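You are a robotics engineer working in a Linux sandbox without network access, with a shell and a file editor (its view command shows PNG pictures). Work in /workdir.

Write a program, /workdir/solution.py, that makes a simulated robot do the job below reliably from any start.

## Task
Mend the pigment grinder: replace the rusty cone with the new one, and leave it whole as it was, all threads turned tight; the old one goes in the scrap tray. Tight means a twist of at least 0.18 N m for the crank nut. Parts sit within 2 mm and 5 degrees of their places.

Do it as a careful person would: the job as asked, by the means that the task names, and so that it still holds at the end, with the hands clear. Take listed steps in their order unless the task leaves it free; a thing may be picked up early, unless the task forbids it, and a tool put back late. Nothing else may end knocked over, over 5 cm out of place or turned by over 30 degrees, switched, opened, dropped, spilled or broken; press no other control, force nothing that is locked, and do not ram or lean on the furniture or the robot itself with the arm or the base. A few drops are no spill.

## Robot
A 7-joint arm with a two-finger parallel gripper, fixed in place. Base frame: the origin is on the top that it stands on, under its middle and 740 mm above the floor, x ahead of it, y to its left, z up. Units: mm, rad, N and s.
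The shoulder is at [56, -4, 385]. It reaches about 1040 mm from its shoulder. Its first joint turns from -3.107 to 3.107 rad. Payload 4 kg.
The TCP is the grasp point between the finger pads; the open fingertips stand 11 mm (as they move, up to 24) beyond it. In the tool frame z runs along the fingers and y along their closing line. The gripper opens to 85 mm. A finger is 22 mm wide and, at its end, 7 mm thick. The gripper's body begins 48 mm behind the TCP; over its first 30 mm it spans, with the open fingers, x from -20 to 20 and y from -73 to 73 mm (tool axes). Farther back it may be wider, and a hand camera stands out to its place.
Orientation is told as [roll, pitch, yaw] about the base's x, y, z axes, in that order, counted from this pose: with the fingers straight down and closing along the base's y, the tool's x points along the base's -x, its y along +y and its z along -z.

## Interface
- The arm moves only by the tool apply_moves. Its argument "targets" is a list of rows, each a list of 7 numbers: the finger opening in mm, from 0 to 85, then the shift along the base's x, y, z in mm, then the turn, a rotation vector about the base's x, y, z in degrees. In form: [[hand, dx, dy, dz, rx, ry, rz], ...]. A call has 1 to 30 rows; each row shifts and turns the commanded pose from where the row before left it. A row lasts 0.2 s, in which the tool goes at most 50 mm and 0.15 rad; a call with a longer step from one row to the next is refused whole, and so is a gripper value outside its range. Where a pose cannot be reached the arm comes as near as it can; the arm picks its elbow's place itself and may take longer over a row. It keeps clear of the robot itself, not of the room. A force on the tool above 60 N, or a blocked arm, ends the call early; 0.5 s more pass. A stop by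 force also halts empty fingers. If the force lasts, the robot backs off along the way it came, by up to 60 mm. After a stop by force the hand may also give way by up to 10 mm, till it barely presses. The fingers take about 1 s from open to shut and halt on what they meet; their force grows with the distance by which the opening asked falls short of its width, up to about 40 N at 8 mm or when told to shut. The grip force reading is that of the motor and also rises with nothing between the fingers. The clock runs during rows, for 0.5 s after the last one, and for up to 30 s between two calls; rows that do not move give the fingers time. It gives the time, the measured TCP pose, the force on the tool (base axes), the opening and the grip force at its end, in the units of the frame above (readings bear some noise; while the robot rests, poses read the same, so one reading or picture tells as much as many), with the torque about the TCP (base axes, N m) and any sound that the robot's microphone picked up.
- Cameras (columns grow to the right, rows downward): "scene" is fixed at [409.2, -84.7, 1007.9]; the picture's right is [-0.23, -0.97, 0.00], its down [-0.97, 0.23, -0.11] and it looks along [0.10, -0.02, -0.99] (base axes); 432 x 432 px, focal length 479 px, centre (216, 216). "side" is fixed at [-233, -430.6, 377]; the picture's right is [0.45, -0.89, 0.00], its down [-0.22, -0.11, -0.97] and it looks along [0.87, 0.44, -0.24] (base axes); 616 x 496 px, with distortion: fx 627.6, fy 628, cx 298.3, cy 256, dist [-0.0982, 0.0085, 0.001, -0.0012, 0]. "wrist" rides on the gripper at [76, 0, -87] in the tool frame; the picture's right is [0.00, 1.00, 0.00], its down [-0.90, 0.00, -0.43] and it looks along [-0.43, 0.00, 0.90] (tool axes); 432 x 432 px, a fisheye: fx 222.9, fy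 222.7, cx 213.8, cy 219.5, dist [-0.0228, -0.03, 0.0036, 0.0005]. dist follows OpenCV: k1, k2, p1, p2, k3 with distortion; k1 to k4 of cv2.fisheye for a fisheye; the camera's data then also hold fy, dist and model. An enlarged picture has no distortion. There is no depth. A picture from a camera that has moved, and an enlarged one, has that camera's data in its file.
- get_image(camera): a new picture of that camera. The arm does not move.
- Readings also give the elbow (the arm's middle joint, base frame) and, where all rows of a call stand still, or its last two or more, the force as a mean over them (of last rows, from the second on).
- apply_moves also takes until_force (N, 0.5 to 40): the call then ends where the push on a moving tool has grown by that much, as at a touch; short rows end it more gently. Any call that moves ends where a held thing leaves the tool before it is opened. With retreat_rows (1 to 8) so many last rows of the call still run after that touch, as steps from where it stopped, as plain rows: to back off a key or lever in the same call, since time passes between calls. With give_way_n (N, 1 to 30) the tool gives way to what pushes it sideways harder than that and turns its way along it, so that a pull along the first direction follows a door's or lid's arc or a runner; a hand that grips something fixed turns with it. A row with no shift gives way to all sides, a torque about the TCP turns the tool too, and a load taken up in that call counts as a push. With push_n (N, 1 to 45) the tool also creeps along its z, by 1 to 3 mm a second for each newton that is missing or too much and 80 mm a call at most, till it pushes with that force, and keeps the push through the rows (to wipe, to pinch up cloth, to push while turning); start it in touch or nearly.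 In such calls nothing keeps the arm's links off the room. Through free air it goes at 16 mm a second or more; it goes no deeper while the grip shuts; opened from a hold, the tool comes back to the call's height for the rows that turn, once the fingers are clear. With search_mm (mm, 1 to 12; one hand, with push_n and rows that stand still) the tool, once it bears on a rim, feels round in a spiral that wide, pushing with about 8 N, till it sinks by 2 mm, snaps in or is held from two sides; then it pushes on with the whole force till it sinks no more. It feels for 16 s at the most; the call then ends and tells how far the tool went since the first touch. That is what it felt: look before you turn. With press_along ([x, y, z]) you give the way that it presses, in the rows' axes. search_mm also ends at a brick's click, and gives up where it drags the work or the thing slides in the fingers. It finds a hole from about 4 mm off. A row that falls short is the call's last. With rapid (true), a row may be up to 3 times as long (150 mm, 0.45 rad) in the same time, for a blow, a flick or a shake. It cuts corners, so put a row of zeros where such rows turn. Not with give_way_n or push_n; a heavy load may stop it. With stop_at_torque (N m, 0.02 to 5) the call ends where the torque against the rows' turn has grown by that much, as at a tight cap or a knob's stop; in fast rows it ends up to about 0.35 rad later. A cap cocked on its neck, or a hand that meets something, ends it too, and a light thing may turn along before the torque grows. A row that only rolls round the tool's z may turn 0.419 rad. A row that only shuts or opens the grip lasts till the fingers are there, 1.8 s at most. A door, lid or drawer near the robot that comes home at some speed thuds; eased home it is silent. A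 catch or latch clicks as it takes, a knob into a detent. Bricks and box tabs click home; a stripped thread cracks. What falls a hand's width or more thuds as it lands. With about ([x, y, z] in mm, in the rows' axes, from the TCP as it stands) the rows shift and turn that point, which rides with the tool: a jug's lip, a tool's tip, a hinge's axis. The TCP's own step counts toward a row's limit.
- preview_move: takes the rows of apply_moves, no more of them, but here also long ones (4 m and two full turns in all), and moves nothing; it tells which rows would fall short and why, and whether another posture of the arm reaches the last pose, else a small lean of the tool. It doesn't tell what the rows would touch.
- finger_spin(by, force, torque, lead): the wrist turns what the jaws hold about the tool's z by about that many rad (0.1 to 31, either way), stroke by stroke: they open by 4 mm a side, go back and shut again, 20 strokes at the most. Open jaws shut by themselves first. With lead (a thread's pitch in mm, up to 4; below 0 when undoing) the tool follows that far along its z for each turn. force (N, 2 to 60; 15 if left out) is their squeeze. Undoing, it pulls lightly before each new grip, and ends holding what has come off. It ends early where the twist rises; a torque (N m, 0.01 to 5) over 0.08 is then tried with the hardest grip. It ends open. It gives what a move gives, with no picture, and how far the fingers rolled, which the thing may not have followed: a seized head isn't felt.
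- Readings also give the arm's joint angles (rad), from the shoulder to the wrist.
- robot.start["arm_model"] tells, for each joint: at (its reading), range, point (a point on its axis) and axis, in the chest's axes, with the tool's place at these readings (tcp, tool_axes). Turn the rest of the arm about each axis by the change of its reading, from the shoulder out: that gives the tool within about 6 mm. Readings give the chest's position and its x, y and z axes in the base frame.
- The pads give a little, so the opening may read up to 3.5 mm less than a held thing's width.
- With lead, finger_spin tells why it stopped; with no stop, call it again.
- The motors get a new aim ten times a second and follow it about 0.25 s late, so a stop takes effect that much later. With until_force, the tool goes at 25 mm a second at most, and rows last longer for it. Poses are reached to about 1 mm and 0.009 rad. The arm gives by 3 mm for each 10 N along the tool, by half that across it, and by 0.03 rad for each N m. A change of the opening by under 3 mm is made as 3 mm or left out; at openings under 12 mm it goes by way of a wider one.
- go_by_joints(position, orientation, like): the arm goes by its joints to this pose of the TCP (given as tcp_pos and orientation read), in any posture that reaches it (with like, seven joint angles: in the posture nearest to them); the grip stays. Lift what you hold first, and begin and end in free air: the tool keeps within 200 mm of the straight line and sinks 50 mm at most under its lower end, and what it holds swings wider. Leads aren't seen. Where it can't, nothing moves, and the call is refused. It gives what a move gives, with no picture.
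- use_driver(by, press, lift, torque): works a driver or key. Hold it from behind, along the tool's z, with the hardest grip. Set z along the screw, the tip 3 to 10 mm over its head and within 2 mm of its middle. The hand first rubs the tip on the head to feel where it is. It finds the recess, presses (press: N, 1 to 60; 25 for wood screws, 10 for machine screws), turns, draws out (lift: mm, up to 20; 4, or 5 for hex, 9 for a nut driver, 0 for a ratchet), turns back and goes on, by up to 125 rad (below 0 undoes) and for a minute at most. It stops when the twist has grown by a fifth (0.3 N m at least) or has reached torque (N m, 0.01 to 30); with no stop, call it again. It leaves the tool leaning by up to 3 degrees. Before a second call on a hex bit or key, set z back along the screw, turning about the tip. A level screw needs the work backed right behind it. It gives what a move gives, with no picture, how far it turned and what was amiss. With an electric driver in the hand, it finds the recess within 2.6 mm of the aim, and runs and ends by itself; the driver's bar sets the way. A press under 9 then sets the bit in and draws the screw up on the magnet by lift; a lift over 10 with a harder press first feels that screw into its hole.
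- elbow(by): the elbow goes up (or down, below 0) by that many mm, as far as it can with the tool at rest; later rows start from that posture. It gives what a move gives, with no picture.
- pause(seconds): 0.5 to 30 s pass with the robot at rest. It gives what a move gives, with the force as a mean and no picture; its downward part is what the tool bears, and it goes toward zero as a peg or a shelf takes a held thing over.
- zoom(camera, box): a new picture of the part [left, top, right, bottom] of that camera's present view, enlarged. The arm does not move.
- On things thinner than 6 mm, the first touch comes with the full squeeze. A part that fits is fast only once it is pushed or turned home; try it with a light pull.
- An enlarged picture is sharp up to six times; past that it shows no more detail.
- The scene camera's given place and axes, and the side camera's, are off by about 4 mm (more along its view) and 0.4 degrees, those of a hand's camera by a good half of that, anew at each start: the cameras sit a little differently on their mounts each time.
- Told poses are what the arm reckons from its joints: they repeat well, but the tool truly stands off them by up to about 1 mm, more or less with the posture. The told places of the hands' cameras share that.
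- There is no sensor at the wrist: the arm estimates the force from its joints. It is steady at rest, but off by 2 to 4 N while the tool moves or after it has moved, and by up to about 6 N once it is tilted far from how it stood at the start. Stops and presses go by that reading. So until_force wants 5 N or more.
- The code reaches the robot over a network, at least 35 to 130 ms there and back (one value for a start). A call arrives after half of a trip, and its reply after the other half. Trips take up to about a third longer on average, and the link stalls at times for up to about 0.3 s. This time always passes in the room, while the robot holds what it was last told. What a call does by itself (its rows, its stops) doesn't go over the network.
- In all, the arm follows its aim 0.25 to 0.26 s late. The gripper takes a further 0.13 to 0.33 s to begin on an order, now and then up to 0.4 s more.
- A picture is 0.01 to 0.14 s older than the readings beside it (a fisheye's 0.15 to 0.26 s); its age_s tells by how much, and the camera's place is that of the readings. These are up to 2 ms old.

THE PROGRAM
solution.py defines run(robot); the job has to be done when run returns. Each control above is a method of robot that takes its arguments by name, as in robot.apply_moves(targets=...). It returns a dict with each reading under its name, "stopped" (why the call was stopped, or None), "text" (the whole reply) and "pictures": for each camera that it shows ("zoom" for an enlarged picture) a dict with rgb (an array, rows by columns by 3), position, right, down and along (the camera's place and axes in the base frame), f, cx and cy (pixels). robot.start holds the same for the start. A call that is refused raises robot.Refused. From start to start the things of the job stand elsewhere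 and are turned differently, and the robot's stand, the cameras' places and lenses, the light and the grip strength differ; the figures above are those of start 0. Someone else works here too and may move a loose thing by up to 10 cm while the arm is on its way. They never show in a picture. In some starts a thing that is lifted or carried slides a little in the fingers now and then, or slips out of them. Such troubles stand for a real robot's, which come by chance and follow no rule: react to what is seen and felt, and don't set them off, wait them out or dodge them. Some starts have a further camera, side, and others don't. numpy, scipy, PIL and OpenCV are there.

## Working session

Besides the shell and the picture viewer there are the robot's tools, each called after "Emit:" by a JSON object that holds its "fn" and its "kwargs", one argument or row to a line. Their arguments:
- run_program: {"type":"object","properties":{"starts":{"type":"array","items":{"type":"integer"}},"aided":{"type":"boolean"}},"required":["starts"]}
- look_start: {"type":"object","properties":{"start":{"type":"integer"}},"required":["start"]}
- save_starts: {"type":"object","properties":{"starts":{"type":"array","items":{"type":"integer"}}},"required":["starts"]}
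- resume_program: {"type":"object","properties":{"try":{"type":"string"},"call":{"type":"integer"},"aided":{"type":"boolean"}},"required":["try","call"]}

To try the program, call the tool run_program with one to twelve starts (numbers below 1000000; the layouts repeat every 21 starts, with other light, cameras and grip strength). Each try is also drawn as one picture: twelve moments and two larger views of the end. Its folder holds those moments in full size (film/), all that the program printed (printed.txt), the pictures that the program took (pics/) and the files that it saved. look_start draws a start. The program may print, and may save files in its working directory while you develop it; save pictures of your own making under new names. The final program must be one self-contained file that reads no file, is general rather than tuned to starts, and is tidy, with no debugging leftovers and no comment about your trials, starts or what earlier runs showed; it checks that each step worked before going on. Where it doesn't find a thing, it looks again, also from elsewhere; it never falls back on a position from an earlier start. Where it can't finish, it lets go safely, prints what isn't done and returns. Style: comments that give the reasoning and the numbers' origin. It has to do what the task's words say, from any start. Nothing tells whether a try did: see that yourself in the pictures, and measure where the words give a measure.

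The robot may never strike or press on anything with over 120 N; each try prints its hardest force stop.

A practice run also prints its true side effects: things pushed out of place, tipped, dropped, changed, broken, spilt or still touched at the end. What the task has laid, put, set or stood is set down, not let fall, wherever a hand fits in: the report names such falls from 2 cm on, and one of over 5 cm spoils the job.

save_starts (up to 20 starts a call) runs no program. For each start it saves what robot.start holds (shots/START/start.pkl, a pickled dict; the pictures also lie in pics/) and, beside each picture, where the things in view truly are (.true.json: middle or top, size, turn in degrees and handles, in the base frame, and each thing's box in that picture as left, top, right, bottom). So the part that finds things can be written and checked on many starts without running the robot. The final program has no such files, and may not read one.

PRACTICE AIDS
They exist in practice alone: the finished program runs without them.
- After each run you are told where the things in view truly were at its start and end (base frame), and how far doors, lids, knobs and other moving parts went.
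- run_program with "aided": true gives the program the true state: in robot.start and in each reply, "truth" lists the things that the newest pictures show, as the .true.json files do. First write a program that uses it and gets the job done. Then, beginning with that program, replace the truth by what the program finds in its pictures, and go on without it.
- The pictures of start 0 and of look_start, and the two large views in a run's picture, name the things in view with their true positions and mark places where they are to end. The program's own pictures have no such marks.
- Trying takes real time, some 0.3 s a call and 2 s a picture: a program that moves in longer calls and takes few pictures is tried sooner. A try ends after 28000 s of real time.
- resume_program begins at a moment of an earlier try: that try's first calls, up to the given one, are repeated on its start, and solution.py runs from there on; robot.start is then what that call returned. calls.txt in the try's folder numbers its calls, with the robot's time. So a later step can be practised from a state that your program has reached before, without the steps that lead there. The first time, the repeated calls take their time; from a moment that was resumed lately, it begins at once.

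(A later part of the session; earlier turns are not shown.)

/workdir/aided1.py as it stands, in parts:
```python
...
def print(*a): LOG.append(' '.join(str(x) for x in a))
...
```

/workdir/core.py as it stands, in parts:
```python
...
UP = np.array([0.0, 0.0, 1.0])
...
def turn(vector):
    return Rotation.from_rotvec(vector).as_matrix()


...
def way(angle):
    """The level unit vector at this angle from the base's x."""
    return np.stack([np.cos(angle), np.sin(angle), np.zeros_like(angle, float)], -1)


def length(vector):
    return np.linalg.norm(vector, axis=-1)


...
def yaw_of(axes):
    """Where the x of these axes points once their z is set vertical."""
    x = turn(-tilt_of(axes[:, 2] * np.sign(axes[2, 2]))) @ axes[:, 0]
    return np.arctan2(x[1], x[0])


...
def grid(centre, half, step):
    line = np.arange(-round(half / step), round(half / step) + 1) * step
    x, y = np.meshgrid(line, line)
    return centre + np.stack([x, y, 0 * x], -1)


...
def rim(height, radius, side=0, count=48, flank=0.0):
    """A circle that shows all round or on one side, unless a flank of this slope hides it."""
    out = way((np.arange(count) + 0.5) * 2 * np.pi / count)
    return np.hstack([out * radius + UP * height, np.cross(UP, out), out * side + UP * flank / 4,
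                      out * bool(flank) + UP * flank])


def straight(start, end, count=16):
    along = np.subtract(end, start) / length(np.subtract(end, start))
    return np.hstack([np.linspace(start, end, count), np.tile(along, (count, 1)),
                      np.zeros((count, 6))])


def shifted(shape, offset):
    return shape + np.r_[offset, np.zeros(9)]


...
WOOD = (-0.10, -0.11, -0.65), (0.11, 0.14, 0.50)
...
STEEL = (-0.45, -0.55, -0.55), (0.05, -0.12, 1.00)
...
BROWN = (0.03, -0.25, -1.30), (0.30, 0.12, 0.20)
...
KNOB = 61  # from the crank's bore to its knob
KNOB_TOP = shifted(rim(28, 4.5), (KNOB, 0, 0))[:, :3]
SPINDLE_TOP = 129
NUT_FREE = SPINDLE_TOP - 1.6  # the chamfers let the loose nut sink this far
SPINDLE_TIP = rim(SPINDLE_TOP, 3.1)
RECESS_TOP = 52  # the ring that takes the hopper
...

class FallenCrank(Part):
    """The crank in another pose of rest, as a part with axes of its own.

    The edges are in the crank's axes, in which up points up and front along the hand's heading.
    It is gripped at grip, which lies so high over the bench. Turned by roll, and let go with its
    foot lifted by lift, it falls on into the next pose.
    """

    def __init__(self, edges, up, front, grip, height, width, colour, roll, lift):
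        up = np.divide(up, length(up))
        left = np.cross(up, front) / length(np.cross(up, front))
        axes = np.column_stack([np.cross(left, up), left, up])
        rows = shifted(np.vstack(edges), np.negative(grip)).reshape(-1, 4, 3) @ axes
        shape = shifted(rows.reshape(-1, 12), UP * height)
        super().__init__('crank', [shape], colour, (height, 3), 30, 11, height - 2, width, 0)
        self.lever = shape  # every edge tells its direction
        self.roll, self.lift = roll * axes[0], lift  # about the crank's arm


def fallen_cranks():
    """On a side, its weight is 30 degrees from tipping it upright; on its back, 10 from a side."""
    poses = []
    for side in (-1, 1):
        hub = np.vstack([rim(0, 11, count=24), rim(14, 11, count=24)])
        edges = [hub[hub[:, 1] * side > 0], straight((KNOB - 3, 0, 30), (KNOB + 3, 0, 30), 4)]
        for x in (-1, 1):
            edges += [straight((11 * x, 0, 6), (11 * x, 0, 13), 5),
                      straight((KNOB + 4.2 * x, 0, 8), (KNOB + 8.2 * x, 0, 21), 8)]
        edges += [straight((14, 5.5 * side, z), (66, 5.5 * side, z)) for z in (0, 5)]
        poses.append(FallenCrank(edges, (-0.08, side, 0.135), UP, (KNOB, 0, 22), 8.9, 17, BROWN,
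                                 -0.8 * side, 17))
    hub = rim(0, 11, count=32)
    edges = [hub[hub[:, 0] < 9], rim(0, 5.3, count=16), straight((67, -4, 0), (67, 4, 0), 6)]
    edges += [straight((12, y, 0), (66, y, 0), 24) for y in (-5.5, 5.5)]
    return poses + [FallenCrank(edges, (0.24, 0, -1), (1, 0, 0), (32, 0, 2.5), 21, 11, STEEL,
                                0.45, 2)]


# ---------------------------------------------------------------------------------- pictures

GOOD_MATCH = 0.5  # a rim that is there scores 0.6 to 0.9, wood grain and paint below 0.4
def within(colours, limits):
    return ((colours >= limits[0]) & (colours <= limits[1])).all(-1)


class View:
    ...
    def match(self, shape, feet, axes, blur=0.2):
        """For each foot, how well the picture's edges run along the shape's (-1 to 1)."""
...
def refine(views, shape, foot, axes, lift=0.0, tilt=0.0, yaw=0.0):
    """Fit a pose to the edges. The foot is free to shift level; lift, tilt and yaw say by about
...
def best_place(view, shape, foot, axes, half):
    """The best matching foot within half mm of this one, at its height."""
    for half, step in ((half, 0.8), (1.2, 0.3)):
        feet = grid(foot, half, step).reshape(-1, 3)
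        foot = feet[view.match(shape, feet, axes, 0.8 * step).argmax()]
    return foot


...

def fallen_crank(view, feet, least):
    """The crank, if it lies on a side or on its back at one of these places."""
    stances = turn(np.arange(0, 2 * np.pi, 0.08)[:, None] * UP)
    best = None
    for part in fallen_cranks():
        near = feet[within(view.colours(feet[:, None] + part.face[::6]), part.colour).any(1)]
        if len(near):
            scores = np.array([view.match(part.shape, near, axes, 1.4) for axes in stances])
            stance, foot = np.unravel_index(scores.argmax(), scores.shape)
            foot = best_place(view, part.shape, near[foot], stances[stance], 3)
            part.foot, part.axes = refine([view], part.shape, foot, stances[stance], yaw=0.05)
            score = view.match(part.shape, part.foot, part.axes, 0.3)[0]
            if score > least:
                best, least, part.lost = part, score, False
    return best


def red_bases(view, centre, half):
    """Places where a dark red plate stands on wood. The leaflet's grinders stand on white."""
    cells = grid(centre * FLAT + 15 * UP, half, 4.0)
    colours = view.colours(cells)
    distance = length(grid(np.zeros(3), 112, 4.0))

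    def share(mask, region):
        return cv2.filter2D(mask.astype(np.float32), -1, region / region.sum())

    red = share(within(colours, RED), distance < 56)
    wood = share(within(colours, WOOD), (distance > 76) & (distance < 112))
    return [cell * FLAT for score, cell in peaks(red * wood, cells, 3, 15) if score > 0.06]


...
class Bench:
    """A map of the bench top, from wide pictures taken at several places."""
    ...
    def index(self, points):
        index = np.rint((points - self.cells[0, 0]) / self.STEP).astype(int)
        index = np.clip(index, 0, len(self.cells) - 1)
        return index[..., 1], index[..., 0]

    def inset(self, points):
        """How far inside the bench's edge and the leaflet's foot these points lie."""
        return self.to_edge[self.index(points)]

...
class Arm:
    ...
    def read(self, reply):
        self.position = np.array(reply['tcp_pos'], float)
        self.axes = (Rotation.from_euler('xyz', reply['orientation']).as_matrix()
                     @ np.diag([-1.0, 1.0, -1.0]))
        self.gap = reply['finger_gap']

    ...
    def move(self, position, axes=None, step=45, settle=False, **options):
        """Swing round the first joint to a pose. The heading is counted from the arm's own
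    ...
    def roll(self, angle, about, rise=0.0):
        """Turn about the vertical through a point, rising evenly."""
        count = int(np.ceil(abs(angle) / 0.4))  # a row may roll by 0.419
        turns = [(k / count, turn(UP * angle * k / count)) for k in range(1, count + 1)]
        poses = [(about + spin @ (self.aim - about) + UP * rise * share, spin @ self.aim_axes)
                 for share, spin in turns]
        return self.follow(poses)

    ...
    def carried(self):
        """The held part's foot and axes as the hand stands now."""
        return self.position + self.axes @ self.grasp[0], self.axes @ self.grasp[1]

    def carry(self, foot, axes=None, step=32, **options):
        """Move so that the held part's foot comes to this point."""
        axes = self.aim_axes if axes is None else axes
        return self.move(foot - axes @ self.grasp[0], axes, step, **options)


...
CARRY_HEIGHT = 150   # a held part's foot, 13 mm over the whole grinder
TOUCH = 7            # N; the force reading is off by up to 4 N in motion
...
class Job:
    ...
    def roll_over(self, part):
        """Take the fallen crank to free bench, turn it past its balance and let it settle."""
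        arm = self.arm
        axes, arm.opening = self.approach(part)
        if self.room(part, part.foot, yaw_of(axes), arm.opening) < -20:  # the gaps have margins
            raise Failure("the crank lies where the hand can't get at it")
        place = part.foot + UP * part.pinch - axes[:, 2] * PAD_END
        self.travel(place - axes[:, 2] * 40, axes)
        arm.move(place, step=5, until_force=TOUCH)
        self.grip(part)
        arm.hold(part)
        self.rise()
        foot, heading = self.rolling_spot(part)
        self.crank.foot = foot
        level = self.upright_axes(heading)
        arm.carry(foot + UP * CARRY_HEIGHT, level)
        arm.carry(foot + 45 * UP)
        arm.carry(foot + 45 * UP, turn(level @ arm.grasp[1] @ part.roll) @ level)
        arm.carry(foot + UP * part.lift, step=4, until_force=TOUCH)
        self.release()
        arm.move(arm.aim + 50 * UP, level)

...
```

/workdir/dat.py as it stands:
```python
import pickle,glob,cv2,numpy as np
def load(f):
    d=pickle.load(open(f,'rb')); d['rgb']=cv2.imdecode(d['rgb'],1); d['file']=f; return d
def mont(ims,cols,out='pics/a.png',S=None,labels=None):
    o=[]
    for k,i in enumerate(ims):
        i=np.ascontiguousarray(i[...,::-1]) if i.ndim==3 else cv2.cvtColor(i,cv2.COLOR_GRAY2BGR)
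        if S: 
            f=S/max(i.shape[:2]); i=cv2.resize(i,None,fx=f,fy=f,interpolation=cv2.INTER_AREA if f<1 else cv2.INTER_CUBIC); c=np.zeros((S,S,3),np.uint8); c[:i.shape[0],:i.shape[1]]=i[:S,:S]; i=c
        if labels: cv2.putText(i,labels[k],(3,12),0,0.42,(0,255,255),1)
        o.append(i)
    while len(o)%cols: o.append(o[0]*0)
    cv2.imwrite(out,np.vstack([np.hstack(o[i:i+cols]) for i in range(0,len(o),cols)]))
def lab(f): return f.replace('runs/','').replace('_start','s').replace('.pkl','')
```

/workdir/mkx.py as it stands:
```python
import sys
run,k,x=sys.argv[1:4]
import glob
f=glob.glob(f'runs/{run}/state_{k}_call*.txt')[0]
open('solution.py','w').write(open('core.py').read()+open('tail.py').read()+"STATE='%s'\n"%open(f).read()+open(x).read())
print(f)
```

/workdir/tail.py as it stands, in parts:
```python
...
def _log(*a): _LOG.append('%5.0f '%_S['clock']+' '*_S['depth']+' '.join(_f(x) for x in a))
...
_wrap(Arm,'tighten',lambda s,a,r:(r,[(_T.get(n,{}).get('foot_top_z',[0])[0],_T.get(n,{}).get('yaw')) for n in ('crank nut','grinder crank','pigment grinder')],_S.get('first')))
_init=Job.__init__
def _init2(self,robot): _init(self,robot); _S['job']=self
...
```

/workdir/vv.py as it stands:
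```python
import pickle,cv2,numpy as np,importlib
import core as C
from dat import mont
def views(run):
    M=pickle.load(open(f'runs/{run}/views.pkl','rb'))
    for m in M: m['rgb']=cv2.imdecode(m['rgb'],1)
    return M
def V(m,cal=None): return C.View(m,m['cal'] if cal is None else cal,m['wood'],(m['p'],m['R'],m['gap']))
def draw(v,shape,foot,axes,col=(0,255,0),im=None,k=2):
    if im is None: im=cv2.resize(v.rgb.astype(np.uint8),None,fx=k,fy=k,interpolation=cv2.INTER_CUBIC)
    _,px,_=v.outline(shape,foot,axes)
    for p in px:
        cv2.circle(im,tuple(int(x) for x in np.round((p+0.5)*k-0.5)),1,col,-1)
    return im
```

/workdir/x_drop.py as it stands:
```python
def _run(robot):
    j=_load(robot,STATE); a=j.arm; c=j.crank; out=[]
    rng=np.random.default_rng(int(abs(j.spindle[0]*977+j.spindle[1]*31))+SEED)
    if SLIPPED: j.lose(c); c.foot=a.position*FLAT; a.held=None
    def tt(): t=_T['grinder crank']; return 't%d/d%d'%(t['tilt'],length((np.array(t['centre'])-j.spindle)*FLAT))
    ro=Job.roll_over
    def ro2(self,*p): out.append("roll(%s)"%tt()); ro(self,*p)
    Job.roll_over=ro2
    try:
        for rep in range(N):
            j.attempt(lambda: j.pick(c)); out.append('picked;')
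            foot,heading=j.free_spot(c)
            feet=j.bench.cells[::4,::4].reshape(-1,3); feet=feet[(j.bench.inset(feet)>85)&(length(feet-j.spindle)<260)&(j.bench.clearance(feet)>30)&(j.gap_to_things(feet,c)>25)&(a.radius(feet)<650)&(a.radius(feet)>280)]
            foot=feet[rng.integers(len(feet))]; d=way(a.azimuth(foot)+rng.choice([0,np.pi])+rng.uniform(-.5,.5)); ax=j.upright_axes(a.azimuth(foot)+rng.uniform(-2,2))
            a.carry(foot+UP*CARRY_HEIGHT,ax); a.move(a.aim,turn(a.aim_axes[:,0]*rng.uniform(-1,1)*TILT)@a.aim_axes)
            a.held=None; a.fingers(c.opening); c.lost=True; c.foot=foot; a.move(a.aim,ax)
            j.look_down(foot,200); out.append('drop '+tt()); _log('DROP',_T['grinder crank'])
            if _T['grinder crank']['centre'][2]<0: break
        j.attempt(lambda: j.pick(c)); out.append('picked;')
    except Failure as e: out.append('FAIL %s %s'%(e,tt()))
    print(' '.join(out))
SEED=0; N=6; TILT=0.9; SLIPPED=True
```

View /workdir/pics/a.png

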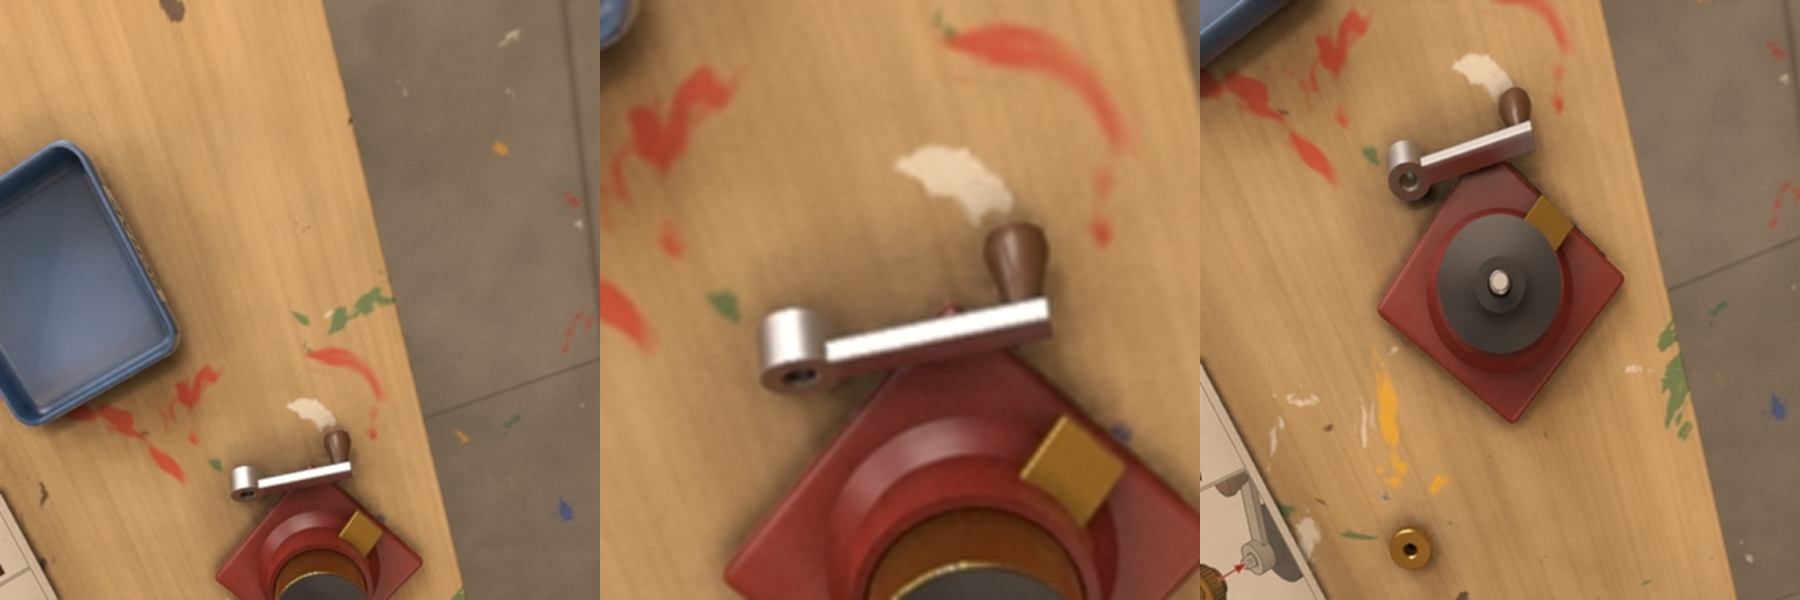

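```bash
cd /workdir && cp core.py core_v6a.py && python - <<'EOF'
s=open('core.py').read()
old=s[s.index("class FallenCrank(Part):"):s.index("# ---------------------------------------------------------------------------------- pictures")]
new='''class FallenCrank(Part):
    """The crank, rolled over about its arm by this angle, as a part with axes of its own.

    Their origin lies on the bench under the grip, and their x is the hand's heading. On its side
    the crank is gripped by the knob. On its back, where the arm covers the knob, by the arm.
    """

    def __init__(self, angle):
        on_back = abs(angle) > 2.5
        up = np.array([0.24 if on_back else -0.08, np.sin(angle), np.cos(angle)])  # hub and knob
        up /= length(up)                                                           # both bear
        left = np.cross(up, way(0.0) if on_back else UP)
        axes = np.column_stack([np.cross(left, up), left, up * length(left)]) / length(left)
        grip = np.array([32, 0, 2.5] if on_back else [KNOB, 0, 23])
        hull = (CRANK_HULL - grip) @ axes
        height = -hull[:, 2].min()
        rows = shifted(self.edges(up, on_back), -grip).reshape(-1, 4, 3) @ axes
        shape = shifted(rows.reshape(-1, 12), UP * height)
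        super().__init__('crank', [shape], STEEL if on_back else BROWN, (height, 3), 30, 11,
                         height - 2, 11 if on_back else 17, 0)
        self.lever = shape  # every edge tells its direction
        # From its back it tips on to a side after 10 degrees, and from there upright after 30.
        self.roll = -np.sign(angle) * (0.45 if on_back else 0.8) * axes[0]
        self.hull = hull + UP * height

    @staticmethod
    def edges(up, on_back):
        """What shows from above, in the crank's own axes."""
        side = np.sign(up[1])
        edges = [straight((14, 5.5 * side * y, z), (66, 5.5 * side * y, z), 20)
                 for y, z in ((1, 0), (-1, 0) if up[2] < -0.8 else (1, 5))]
        for z, outwards in (0, -1), (14, 1):
            hub = rim(z, 11, count=24)
            faces_up = up[2] * outwards > 0.5
            edges.append(hub[(hub[:, 1] * up[1] > 3) | faces_up & (hub[:, 0] < 9)])
            edges += [rim(z, 5.3, count=12)] * bool(faces_up)
        if on_back:
            return np.vstack(edges + [straight((67, -4, 0), (67, 4, 0), 6)])
        for x in (-1, 1):
            edges += [straight((11 * x, 0, 6), (11 * x, 0, 13), 5),
                      straight((KNOB + 5 * x, 0, 11), (KNOB + 8.2 * x, 0, 21), 8)]
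        return np.vstack(edges + [straight((KNOB - 3, 0, 30), (KNOB + 3, 0, 30), 4)])


'''
s=s.replace(old,new)
s=s.replace('''KNOB_TOP = shifted(rim(28, 4.5), (KNOB, 0, 0))[:, :3]
''','''KNOB_TOP = shifted(rim(28, 4.5), (KNOB, 0, 0))[:, :3]
CRANK_HULL = np.vstack([rim(0, 11), rim(14, 11),
                        shifted(rim(24, 8.6), (KNOB, 0, 0)), shifted(rim(30, 3), (KNOB, 0, 0))])[:, :3]
''')
old=s[s.index("def fallen_crank(view, feet, least):"):s.index("def red_bases(")]
new='''def fallen_crank(view, feet, least):
    """The crank, if it lies on a side or on its back, or leans, at one of these places."""
    stances = turn(np.arange(0, 2 * np.pi, 0.08)[:, None] * UP)
    best = None
    for angle in np.pi, *np.outer([1.05, 1.44, 1.85, 2.25], [-1, 1]).ravel():
        part = FallenCrank(angle)
        colours = view.colours(feet[:, None] + part.face[::6])
        near = feet[within(colours, part.colour).mean(1) > 0.6]
        if len(near):
            scores = np.array([view.match(part.shape, near, axes, 1.4) for axes in stances])
            stance, foot = np.unravel_index(scores.argmax(), scores.shape)
            foot = best_place(view, part.shape, near[foot], stances[stance], 3)
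            part.foot, part.axes = refine([view], part.shape, foot, stances[stance], yaw=0.05)
            score = view.match(part.shape, part.foot, part.axes, 0.3)[0]
            part.angle, part.score = angle, score; LOG.append((round(angle,2),len(near),round(score,2)))
            if score > least:
                best, least, part.lost = part, score, False
    return best
LOG=[]

'''
s=s.replace(old,new)
open('core.py','w').write(s)
EOF
cat > q9.py <<'EOF'
from vv import *
import time,json,glob
for a in (np.pi,-1.44,1.44,2.25,1.05):
    p=C.FallenCrank(a); p.foot=np.zeros(3); print(a,p.roll.round(2),'h',round(p.pinch+2,1),len(p.shape),'k after roll',(C.turn(p.roll)@[1,0,0]).round(2))
ims=[];labs=[]
def test(name,v,pt,half,step):
    C.LOG.clear()
    t=time.process_time(); p=C.fallen_crank(v,C.grid(pt*C.FLAT,half,step).reshape(-1,3),0.3); dt=time.process_time()-t
    if p is None: print(name,'none'); return
    print(name,'%.2f'%p.score,round(p.angle,2),p.foot.round(1),round(np.degrees(C.yaw_of(p.axes))),'%.1fs'%dt,' '.join('%s:%s:%s'%l for l in C.LOG))
    ims.append(draw(v,p.shape,p.foot,p.axes,k=1)); labs.append(name); return p
for run,ks in (('017_start3',(24,25)),('017_start6',(24,25)),('022_start43',(23,24)),('017_start0',(24,25)),('017_start13',(24,25)),('017_start19',(36,37)),('031_start43',(0,1)),('029_start43',(2,3))):
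    M=views(run)
    p=test(f'{run} wide',V(M[ks[0]]),M[ks[0]]['point'],135,2.5)
    if p: test(f'{run} close',V(M[ks[1]]),p.foot,10,1.)
mont(ims,6,'pics/q9.png',S=300,labels=labs)
EOF
python q9.py
```

```text
3.141592653589793 [-0.44 -0.   -0.11] h 21.2 78 k after roll [ 0.99 -0.1   0.02]
-1.44 [ 0.01 -0.8  -0.06] h 9.0 90 k after roll [ 0.7  -0.06  0.71]
1.44 [-0.01 -0.8   0.06] h 9.0 90 k after roll [0.7  0.06 0.71]
2.25 [ 0.05 -0.8   0.06] h 7.3 113 k after roll [0.7  0.04 0.72]
1.05 [-0.04 -0.8   0.06] h 16.1 90 k after roll [0.7  0.07 0.71]
017_start3 wide 0.78 -1.44 [559.4 -62.    0. ] 154 23.6s 3.14:2490:0.54 -1.05:2129:0.66 1.05:2129:0.42 -1.44:2171:0.78 1.44:2171:0.47 -1.85:2160:0.68 1.85:2160:0.48 -2.25:2142:0.48 2.25:2142:0.37
017_start3 close 0.80 -1.44 [559.6 -61.6   0. ] 154 5.5s -1.05:441:0.52 1.05:441:0.33 -1.44:435:0.8 1.44:435:0.23 -1.85:436:0.54 1.85:436:0.23 -2.25:436:0.22 2.25:436:0.3
017_start6 wide 0.76 -1.44 [419.9 158.2   0. ] 10 14.3s 3.14:4243:0.55 -1.05:833:0.62 1.05:833:0.49 -1.44:836:0.76 1.44:836:0.37 -1.85:841:0.55 1.85:841:0.4 -2.25:831:0.45 2.25:831:0.35
017_start6 close 0.77 -1.44 [419.5 157.1   0. ] 10 4.8s 3.14:107:0.15 -1.05:270:0.49 1.05:270:0.2 -1.44:275:0.77 1.44:275:0.24 -1.85:275:0.55 1.85:275:0.11 -2.25:275:0.39 2.25:275:0.13
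022_start43 wide 0.71 -1.44 [ 601.  -159.1    0. ] 60 16.0s 3.14:4002:0.5 -1.05:947:0.59 1.05:947:0.45 -1.44:955:0.71 1.44:955:0.47 -1.85:956:0.61 1.85:956:0.43 -2.25:962:0.39 2.25:962:0.36
022_start43 close 0.73 -1.44 [ 598.6 -159.1    0. ] 59 3.9s -1.05:282:0.62 1.05:282:0.2 -1.44:275:0.73 1.44:275:0.18 -1.85:272:0.62 1.85:272:0.19 -2.25:275:0.41 2.25:275:0.25
017_start0 wide 0.97 3.14 [552.  -11.8   0. ] 175 24.4s 3.14:1453:0.97 -1.05:1847:0.36 1.05:1847:0.42 -1.44:1894:0.46 1.44:1894:0.5 -1.85:1898:0.57 1.85:1898:0.44 -2.25:1902:0.32 2.25:1902:0.36
017_start0 close 0.94 3.14 [551.2 -12.    0. ] 175 2.7s 3.14:244:0.94 -1.05:35:0.09 1.05:35:0.16 -1.44:16:0.25 1.44:16:0.11 -1.85:14:0.27 1.85:14:0.23 -2.25:2:0.2 2.25:2:0.09
017_start13 wide 0.96 3.14 [289.6 629.5   0. ] -108 23.5s 3.14:4164:0.96 -1.05:1841:0.38 1.05:1841:0.44 -1.44:1875:0.39 1.44:1875:0.46 -1.85:1876:0.37 1.85:1876:0.37 -2.25:1887:0.34 2.25:1887:0.3
017_start13 close 0.87 3.14 [288.9 630.1   0. ] -108 2.1s 3.14:233:0.87 -1.05:55:0.23 1.05:55:0.13 -1.44:46:0.23 1.44:46:0.13 -1.85:44:0.1 1.85:44:0.11 -2.25:42:0.07 2.25:42:0.11
017_start19 wide 0.96 3.14 [143.  481.4   0. ] -55 66.0s 3.14:1903:0.96 -1.05:5346:0.45 1.05:5346:0.51 -1.44:5394:0.46 1.44:5394:0.46 -1.85:5391:0.51 1.85:5391:0.53 -2.25:5392:0.41 2.25:5392:0.34
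017_start19 close 0.92 3.14 [142.8 481.6   0. ] -56 1.9s 3.14:256:0.92 -1.05:24:0.41 1.05:24:0.14 -1.44:31:0.43 1.44:31:0.22 -1.85:33:0.34 1.85:33:0.13 -2.25:31:0.2 2.25:31:0.07
031_start43 wide 0.73 -1.85 [ 540.6 -185.4    0. ] -7 11.8s 3.14:3982:0.42 -1.05:885:0.47 1.05:885:0.45 -1.44:899:0.62 1.44:899:0.43 -1.85:903:0.73 1.85:903:0.42 -2.25:910:0.67 2.25:910:0.42
031_start43 close 0.61 -1.85 [ 544.  -179.7    0. ] -3 3.1s 3.14:68:0.18 -1.05:152:0.3 1.05:152:0.32 -1.44:169:0.46 1.44:169:0.36 -1.85:173:0.61 1.85:173:0.27 -2.25:177:0.48 2.25:177:0.22
029_start43 wide 0.65 -1.05 [ 605.1 -136.6    0. ] 41 12.1s 3.14:218:0.35 -1.05:1046:0.65 1.05:1046:0.32 -1.44:1106:0.58 1.44:1106:0.18 -1.85:1110:0.59 1.85:1110:0.41 -2.25:1111:0.36 2.25:1111:0.35
029_start43 close 0.67 -1.44 [ 605.8 -135.2    0. ] 44 5.3s -1.05:400:0.59 1.05:400:0.19 -1.44:407:0.67 1.44:407:0.26 -1.85:407:0.61 1.85:407:0.15 -2.25:407:0.48 2.25:407:0.13
```

View /workdir/pics/q9.png

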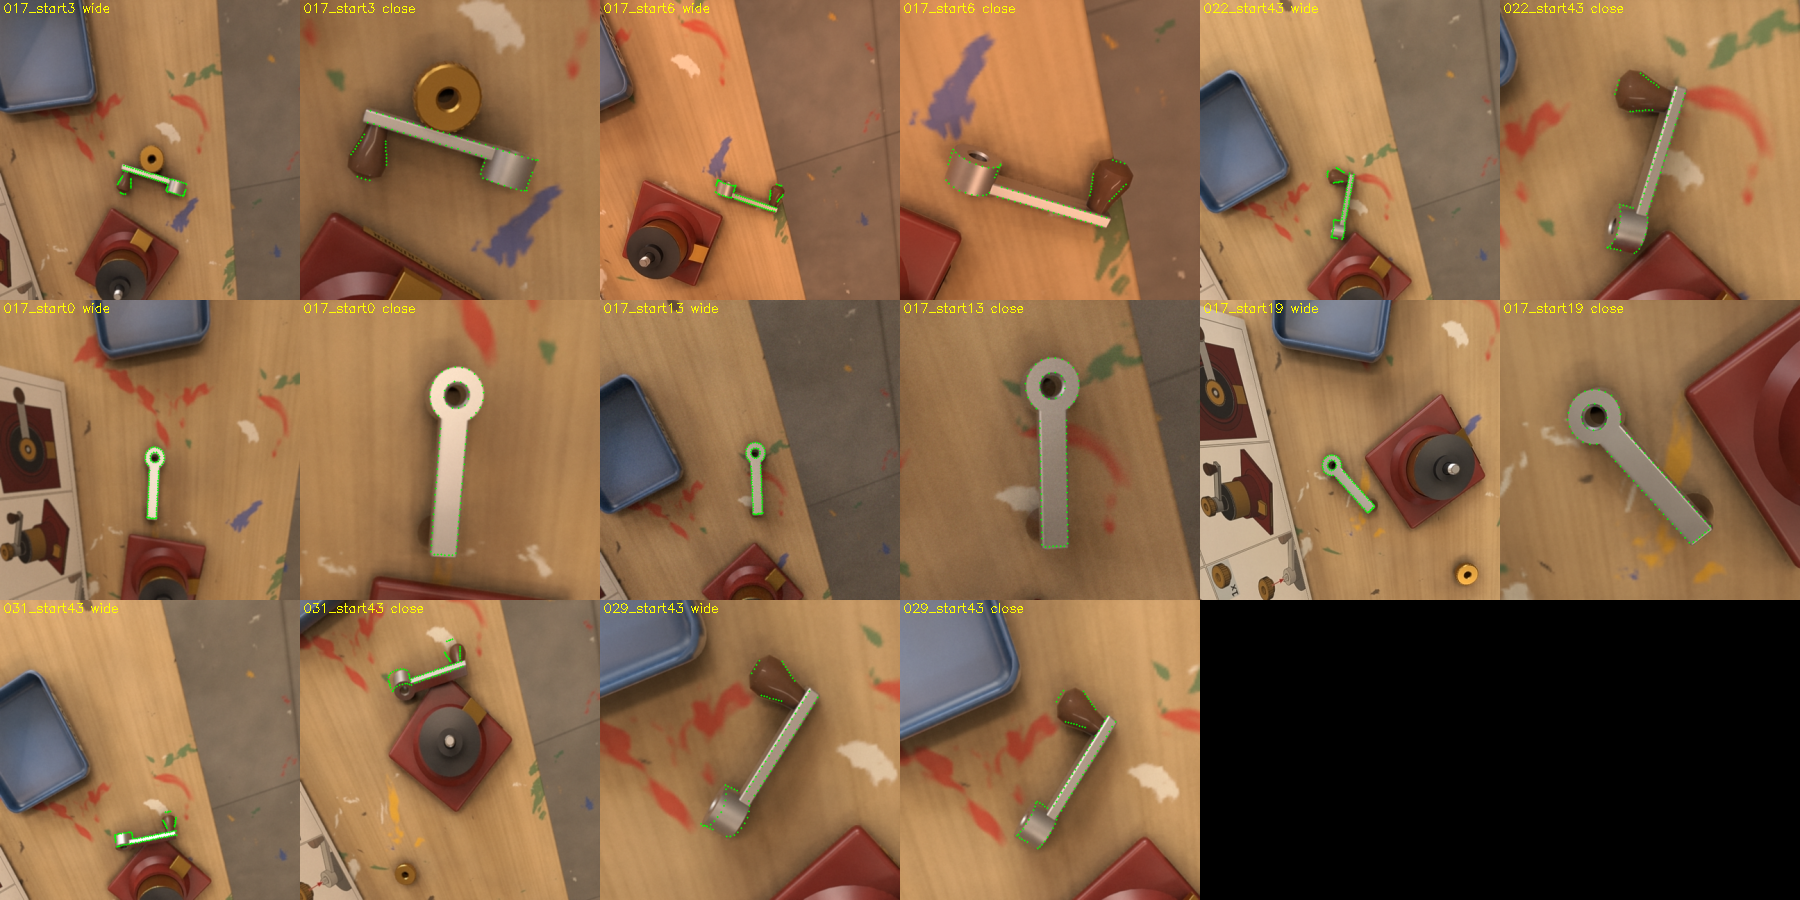

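```bash
cd /workdir && cat > q14.py <<'EOF'
from vv import *
import zlib,base64,pickle
d=pickle.loads(zlib.decompress(base64.b64decode(open('runs/022_start43/state_2_call106.txt').read())))
b=C.Bench.__new__(C.Bench); b.cells=C.grid(d['bench'][0],510,3.); b.to_edge,b.to_thing=(x.astype(float) for x in d['bench'][1:])
print('inset at knob',b.inset(np.array([540.6,-185.4,0])))
for run,k,foot in (('017_start3',24,[559.4,-62]),('017_start6',24,[419.9,158.2]),('022_start43',23,[601,-159.1]),('031_start43',0,[540.6,-185.4]),('029_start43',2,[605.1,-136.6])):
    m=views(run)[k]; v=V(m); p=C.FallenCrank(1.44)
    c=v.colours(np.r_[foot,0][None,None]+p.face[::6])[0]
    feet=C.grid(m['point']*C.FLAT,135,2.5).reshape(-1,3); cc=v.colours(feet[:,None]+p.face[::6])
    print(run,np.median(c,0).round(2),'wood',C.within(c,C.WOOD).mean(),'n',(C.within(cc,C.BROWN).mean(1)>0.6).sum(),((C.within(cc,C.BROWN)&~C.within(cc,C.WOOD)).mean(1)>0.6).sum())
m=views('017_start19')[36]; v=V(m);feet=C.grid(m['point']*C.FLAT,135,2.5).reshape(-1,3); cc=v.colours(feet[:,None]+p.face[::6]); print((C.within(cc,C.BROWN).mean(1)>0.6).sum(),((C.within(cc,C.BROWN)&~C.within(cc,C.WOOD)).mean(1)>0.6).sum())
k=np.load('knob.npy'); print(k.shape, np.nanpercentile(k.reshape(-1,3),[1,5,25,50,75,95,99],axis=0).round(2), C.within(k.reshape(-1,3),C.WOOD).mean())
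EOF
python q14.py; ls runs/*/state_2_call* | head -40
```

```text
inset at knob 60.0
017_start3 [ 0.16 -0.01 -0.67] wood 0.125 n 2171 173
017_start6 [ 0.16 -0.04 -0.33] wood 0.0 n 836 39
022_start43 [ 0.15 -0.04 -0.41] wood 0.0 n 955 141
031_start43 [ 0.09 -0.08 -0.29] wood 0.25 n 899 129
029_start43 [ 0.17 -0.02 -0.52] wood 0.0 n 1106 100
5394 47
(204, 48, 3) [[ 0.   -0.19 -1.11]
 [ 0.05 -0.17 -1.01]
 [ 0.1  -0.1  -0.82]
 [ 0.16 -0.02 -0.65]
 [ 0.19  0.03 -0.45]
 [ 0.22  0.08 -0.18]
 [ 0.23  0.12  0.03]] 0.04891748366013072
runs/021_start24/state_2_call106.txt
runs/021_start26/state_2_call106.txt
runs/021_start27/state_2_call106.txt
runs/021_start28/state_2_call107.txt
runs/021_start29/state_2_call106.txt
runs/021_start32/state_2_call106.txt
runs/021_start33/state_2_call106.txt
runs/021_start34/state_2_call107.txt
runs/021_start37/state_2_call107.txt
runs/021_start38/state_2_call106.txt
runs/021_start39/state_2_call104.txt
runs/021_start40/state_2_call115.txt
runs/022_start42/state_2_call105.txt
runs/022_start43/state_2_call106.txt
runs/022_start46/state_2_call106.txt
runs/022_start48/state_2_call105.txt
runs/022_start51/state_2_call106.txt
runs/022_start52/state_2_call106.txt
runs/022_start54/state_2_call106.txt
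runs/022_start55/state_2_call106.txt
runs/022_start56/state_2_call106.txt
runs/022_start57/state_2_call105.txt
runs/022_start60/state_2_call105.txt
runs/022_start61/state_2_call106.txt
runs/026_start54/state_2_call116.txt
```

```bash
cd /workdir && python - <<'EOF'
s=open('core.py').read()
s=s.replace("near = feet[within(colours, part.colour).mean(1) > 0.6]","near = feet[(within(colours, part.colour) & ~within(colours, WOOD)).mean(1) > 0.6]")
s=s.replace("            part.angle, part.score = angle, score; LOG.append((round(angle,2),len(near),round(score,2)))\n","")
s=s.replace("    return best\nLOG=[]\n\n","    return best\n\n\n")
s=s.replace('''CRANK_HULL = np.vstack([rim(0, 11), rim(14, 11),
                        shifted(rim(24, 8.6), (KNOB, 0, 0)), shifted(rim(30, 3), (KNOB, 0, 0))])[:, :3]
''','''CRANK_HULL = np.vstack([rim(0, 11), rim(14, 11), shifted(rim(24, 8.6), (KNOB, 0, 0)),
                        shifted(rim(30, 3), (KNOB, 0, 0))])[:, :3]
''')
s=s.replace('''        arm.carry(foot + UP * part.lift, step=4, until_force=TOUCH)
''','''        lowest = (part.hull @ arm.carried()[1][2]).min()
        arm.carry(foot + UP * (2 - lowest), step=4, until_force=TOUCH)
''')
open('core.py','w').write(s)
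x=open('x_drop.py').read()
x=x.replace("a.carry(foot+UP*CARRY_HEIGHT,ax); a.move(a.aim,turn(a.aim_axes[:,0]*rng.uniform(-1,1)*TILT)@a.aim_axes)",
 "a.carry(foot+UP*CARRY_HEIGHT,ax); sg=1 if j.bench.inset(foot+a.aim_axes[:,1]*-150)>j.bench.inset(foot+a.aim_axes[:,1]*150) else -1; t=turn(a.aim_axes[:,0]*rng.uniform(0.8,1.1)*sg)@a.aim_axes\n            if j.bench.inset(foot-t[:,2]*150)<j.bench.inset(foot+t[:,2]*150): t=a.aim_axes@t.T@a.aim_axes\n            a.move(a.aim,t)")
x=x.replace("SLIPPED=True","SLIPPED=False")
open('x_drop.py','w').write(x)
t=open('tail.py').read()
if 'fallen ' not in t:
    t=t.replace("_init=Job.__init__","_fc=fallen_crank\ndef fallen_crank(view,feet,least):\n    p=_fc(view,feet,0.3); sc=p and view.match(p.shape,p.foot,p.axes,0.3)[0]; _log('fallen ',view,sc,p and (p.foot,p.roll,p.pinch)); return p if p and sc>least else None\n_init=Job.__init__")
open('tail.py','w').write(t)
EOF
python mkx.py 022_start46 2 x_drop.py && python -c "import solution" && grep -c "slipped" runs/022_start4[268]/log.txt runs/022_start5*/log.txt runs/021_*/log.txt
```

```text
runs/022_start46/state_2_call106.txt
runs/022_start42/log.txt:0
runs/022_start46/log.txt:0
runs/022_start48/log.txt:0
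runs/022_start51/log.txt:0
runs/022_start52/log.txt:0
runs/022_start54/log.txt:0
runs/022_start55/log.txt:0
runs/022_start56/log.txt:0
runs/022_start57/log.txt:2
runs/021_start24/log.txt:0
runs/021_start26/log.txt:0
runs/021_start27/log.txt:0
runs/021_start28/log.txt:1
runs/021_start29/log.txt:0
runs/021_start32/log.txt:0
runs/021_start33/log.txt:0
runs/021_start34/log.txt:0
runs/021_start37/log.txt:0
runs/021_start38/log.txt:0
runs/021_start39/log.txt:0
runs/021_start40/log.txt:0
```

Emit:
{"fn": "resume_program", "kwargs": {
  "try": "022_start46",
  "call": 106,
  "aided": true
}}

```text
start 46: the program ran to its end; ended at 869 s after 210 calls; force stops 0; side effects: hm crank on the floor; picture: runs/032_start46/film.png
truly, at the start (base frame, mm): pigment grinder middle [467.0, -96.0, 65.0], turned 20.0 degrees; new cone middle [255.0, -72.0, 22.0], turned -33.0 degrees; grinder hopper middle [467.0, -96.0, 68.0], turned 20.0 degrees; hopper cover middle [467.0, -96.0, 95.0], turned 20.0 degrees; grinder crank middle [494.0, -86.0, 121.0], turned 20.0 degrees; crank nut middle [467.0, -96.0, 128.0], turned 20.0 degrees; scrap top [664.0, -56.0, 4.0], turned -18.0 degrees; letter r block middle [150.0, -182.0, 12.0], turned -14.0 degrees; scrap tray middle [664.0, -56.0, 13.0], turned -18.0 degrees; spares board middle [195.0, -52.0, 9.0], turned 10.0 degrees; grinder leaflet middle [410.0, 132.0, 133.0], turned 0.0 degrees
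truly, at the end (base frame, mm): pigment grinder middle [467.0, -96.0, 65.0], turned 20.0 degrees; new cone middle [255.0, -72.0, 22.0], turned -33.0 degrees; grinder hopper middle [466.0, -96.0, 68.0], turned 20.0 degrees; hopper cover middle [466.0, -96.0, 95.0], turned 19.0 degrees; grinder crank middle [678.0, -252.0, -725.0], turned -54.0 degrees; crank nut middle [568.0, -176.0, 9.0], turned 33.0 degrees; scrap top [664.0, -56.0, 4.0], turned -18.0 degrees; letter r block middle [150.0, -182.0, 12.0], turned -14.0 degrees
picked; drop t84/d98 roll(t84/d98) roll(t84/d99) roll(t84/d294) picked; drop t84/d213 roll(t84/d213) picked; drop t0/d262 FAIL the crank is nowhere to be seen standing t0/d262
mishaps: [' MOVED grinder crank (573.00 -94.00 167.00) 95.00 -> (565.00', " Mishap the fingers didn't close on the crank", ' Mishap the crank slipped out of the fingers', ' MOVED grinder crank (729.00 38.00 14.00) -175.00 -> (729.00', ' MOVED grinder crank (714.00 80.00 18.00) -66.00 -> (702.00 ', ' Mishap the crank had fallen over']
```

```bash
cd /workdir && cp core_v5.py solution.py; grep -v " sight crank" runs/032_start46/log.txt | cut -c1-190 | head -90
```

```text
  191 sight_grinder True v0 0.55 0.66 [468.0 -94.5 0.0] err[1.0 1.5 -0.0]
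  197 .c7 8 until_f=12 (467.10 -94.70 165.00) F (0.00 -0.90 1.40) tz 0.07 gap 45.60 
  200 .c9 9 until_f=12 (468.10 -94.60 130.90) F (0.50 -0.50 1.00) tz 0.04 gap 45.60 
  202 hold crank [-1.4 -0.6 25.1] gap 22.40
  204 .c13 6 until_f=15 (467.50 -94.90 159.60) F (-0.60 -1.20 -2.40) tz -0.02 gap 22.40 
  205 free_spot crank ([689.7 85.1 0.0] 0.13)
  210 .c16 8  (582.60 -123.30 174.60) F (-1.30 1.10 0.90) tz 0.04 gap 22.40 out of reach, approached as far as the arm can: row 6 (row 6: joint 6 at its end (1 is at the shoulder); short
  211 !! MOVED grinder crank (573.00 -94.00 167.00) 95.00 -> (565.00 -75.00 11.00) 122.00 84
  211 .c17 1  (582.50 -123.50 174.40) F (-1.20 1.00 1.70) tz 0.05 gap 45.60 heard: thud
  219 DROP {'name': 'grinder crank', 'centre': [565.0, -75.0, 11.0], 'size': [81.0, 23.0, 30.0], 'yaw': 122.0, 'tilt': 84, 'foot_top_z': [-5.0, 27.0]}
  219 > find crank
  230  measure crank False v8 0.23 [591.7 -92.2 3.3] R(0.0,0.0,y-11.5) err[11.1 7.6 7.3] ttilt 84 tyaw 122.0
  230  > seek_fallen_crank v6 [581.7 -124.9 0.0]
  230   fallen  v6 0.75 ([544.8 -50.4 0.0] [0.0 -0.8 -0.1] 7.03)
  239   fallen  v9 0.82 ([545.1 -50.8 0.0] [0.0 -0.8 -0.1] 7.03)
  239   > roll_over crank
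  249    .c34 8 until_f=7 (545.10 -50.90 45.80) F (-0.90 -1.10 -0.20) tz 0.06 gap 25.60 
  251    !! Mishap the fingers didn't close on the crank
  251 > find crank
  251  > find_on_spindle crank
  260   measure crank False v12 0.10 [471.6 -99.1 103.3] R(-22.4,-3.4,y-76.3) err[-109.9 1.7 107.3] ttilt 84 tyaw 122.0
  265  > seek_fallen_crank v13 [545.1 -50.8 0.0]
  265   fallen  v13 0.76 ([545.1 -53.0 0.0] [0.0 -0.8 -0.1] 7.03)
  277   fallen  v14 0.79 ([544.5 -53.3 0.0] [0.0 -0.8 -0.1] 7.03)
  277   > roll_over crank
  287    .c52 8 until_f=7 (544.70 -53.60 25.30) F (-0.80 -1.00 1.90) tz 0.10 gap 26.40 
  288    hold crank [-0.2 -0.5 25.5] gap 17.60
  290    rolling_spot ([731.7 43.1 0.0] 1.80) 99.46 x.k -1.00 [0.0 -0.8 -0.1]
  294    .c56 4  (732.70 42.80 71.30) F (-0.50 -0.10 0.00) tz -0.02 gap 4.80 stopped in row 4: the held thing left the tool
  294    !! Mishap the crank slipped out of the fingers
  294 > find crank
  296  !! MOVED grinder crank (729.00 38.00 14.00) -175.00 -> (729.00 41.00 11.00) -173.00 84
  300  > seek_fallen_crank v15 [731.7 43.1 0.0]
  300   fallen  v15 0.75 ([702.8 30.4 0.0] [0.0 -0.8 -0.1] 7.03)
  311   fallen  v16 0.78 ([702.6 30.5 0.0] [0.0 -0.8 -0.1] 7.03)
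  311   > roll_over crank
  321    .c64 8 until_f=7 (702.60 30.80 25.20) F (-0.90 0.40 1.30) tz -0.04 gap 25.90 
  322    hold crank [0.3 0.2 25.5] gap 17.60
  324    rolling_spot ([737.7 61.1 0.0] 0.40) 17.77 x.k 1.00 [0.0 -0.8 -0.1]
  335    .c70 8 until_f=7 (721.00 54.60 35.30) F (0.00 0.00 4.70) tz 0.27 gap 17.60 
  336    !! MOVED grinder crank (714.00 80.00 18.00) -66.00 -> (702.00 75.00 15.00) -70.00 0
  341   !! Mishap the crank had fallen over
  341 > find crank
  352  measure crank True v19 0.79 [693.0 105.3 -0.0] R(0.0,0.0,y-70.6) err[1.0 2.8 -0.0] ttilt 0 tyaw -70.0
  363 .c86 8 until_f=12 (693.10 105.00 59.90) F (0.70 -0.90 2.20) tz 0.05 gap 46.40 
  366 .c88 9 until_f=12 (692.70 105.20 25.60) F (-2.30 -1.90 1.20) tz -0.04 gap 46.40 
  368 hold crank [-1.0 0.0 25.8] gap 22.40
  370 free_spot crank ([689.7 85.1 0.0] 0.13)
  376 !! MOVED grinder crank (598.00 -135.00 171.00) 1.00 -> (661.00 -187.00 12.00) 153.00 141
  376 .c95 1  (570.30 -125.60 176.70) F (-0.20 -0.30 -2.40) tz -0.14 gap 45.60 heard: thud, thud
  378 !! MOVED grinder crank (661.00 -187.00 12.00) 153.00 -> (668.00 -169.00 11.00) 149.00 84
  382 DROP {'name': 'grinder crank', 'centre': [668.0, -169.0, 11.0], 'size': [81.0, 23.0, 30.0], 'yaw': 149.0, 'tilt': 84, 'foot_top_z': [-5.0, 27.0]}
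  382 > find crank
  383  > seek_fallen_crank v25 [569.7 -124.9 0.0]
  383   fallen  v25 0.77 ([639.5 -159.3 0.0] [0.0 -0.8 -0.1] 7.03)
  396   fallen  v26 0.76 ([639.6 -159.4 0.0] [0.0 -0.8 -0.1] 7.03)
  396   > roll_over crank
  406    .c106 8 until_f=7 (638.30 -159.00 25.50) F (-0.30 -0.80 1.80) tz 0.08 gap 40.80 
  408    hold crank [0.3 1.3 25.8] gap 17.60
  410    rolling_spot ([731.7 43.1 0.0] 1.80) 99.46 x.k -1.00 [0.0 -0.8 -0.1]
  419    .c112 8 until_f=7 (726.00 60.70 36.50) F (-1.70 1.60 0.60) tz 0.07 gap 17.60 
  420    !! MOVED grinder crank (755.00 60.00 18.00) -166.00 -> (752.00 73.00 15.00) -169.00 0
  424   !! Mishap the crank had fallen over
  424 > find crank
  436  measure crank True v29 0.77 [782.4 81.4 0.7] R(0.0,0.0,y-169.4) err[1.6 2.8 0.7] ttilt 0 tyaw -169.0
  445 .c128 8 until_f=12 (776.70 81.10 60.40) F (-0.50 -0.60 2.50) tz 0.03 gap 46.40 
  448 .c130 9 until_f=12 (779.30 81.80 26.80) F (-0.20 0.40 1.20) tz -0.10 gap 46.40 
  450 hold crank [-0.1 -0.6 26.4] gap 22.40
  452 free_spot crank ([689.7 85.1 0.0] 0.13)
  460 !! MOVED grinder crank (553.00 -146.00 172.00) -135.00 -> (600.00 -210.00 -679.00) -155.00 100
  460 .c137 1  (566.70 -115.10 177.20) F (0.60 -0.60 0.00) tz -0.07 gap 45.60 heard: thud, thud, thud
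  463 !! MOVED grinder crank (600.00 -210.00 -679.00) -155.00 -> (678.00 -252.00 -725.00) -54.00 0
  463 .c138 9  (567.00 -115.10 176.60) F (-1.00 -2.10 -0.50) tz -0.03 gap 45.60 heard: thud
  467 DROP {'name': 'grinder crank', 'centre': [678.0, -252.0, -725.0], 'size': [81.0, 23.0, 30.0], 'yaw': -54.0, 'tilt': 0, 'foot_top_z': [-740.0, -710.0]}
  467 > find crank
  469  > seek_fallen_crank v35 [569.7 -112.9 0.0]
  469   fallen  v35 0.48 ([580.9 -67.2 0.0] [-0.0 -0.8 0.1] 7.03)
  479  > seek_fallen_crank v36 [395.1 -102.9 0.0]
  479   fallen  v36 0.44 ([517.0 -113.8 0.0] [-0.0 -0.8 -0.1] 6.54)
  490  > seek_fallen_crank v37 [675.3 -187.3 0.0]
  490   fallen  v37 0.46 ([616.4 -51.5 0.0] [-0.4 -0.0 -0.1] 19.21)
  498  > seek_fallen_crank v38 [643.0 33.2 0.0]
  498   fallen  v38 0.45 ([583.7 -62.8 0.0] [-0.0 -0.8 0.1] 7.03)
  510  > seek_fallen_crank v39 [460.2 10.1 0.0]
  510   fallen  v39 0.39 ([582.8 -81.4 0.0] [0.0 -0.8 0.1] 6.54)
  527  > seek_fallen_crank v40 [428.3 -218.7 0.0]
  527   fallen  v40 None None
  537  > seek_fallen_crank v41 [812.8 -44.8 0.0]
  537   fallen  v41 0.41 ([714.4 -85.9 0.0] [-0.4 -0.0 -0.1] 19.21)
  547  > seek_fallen_crank v42 [814.6 -183.1 0.0]
```

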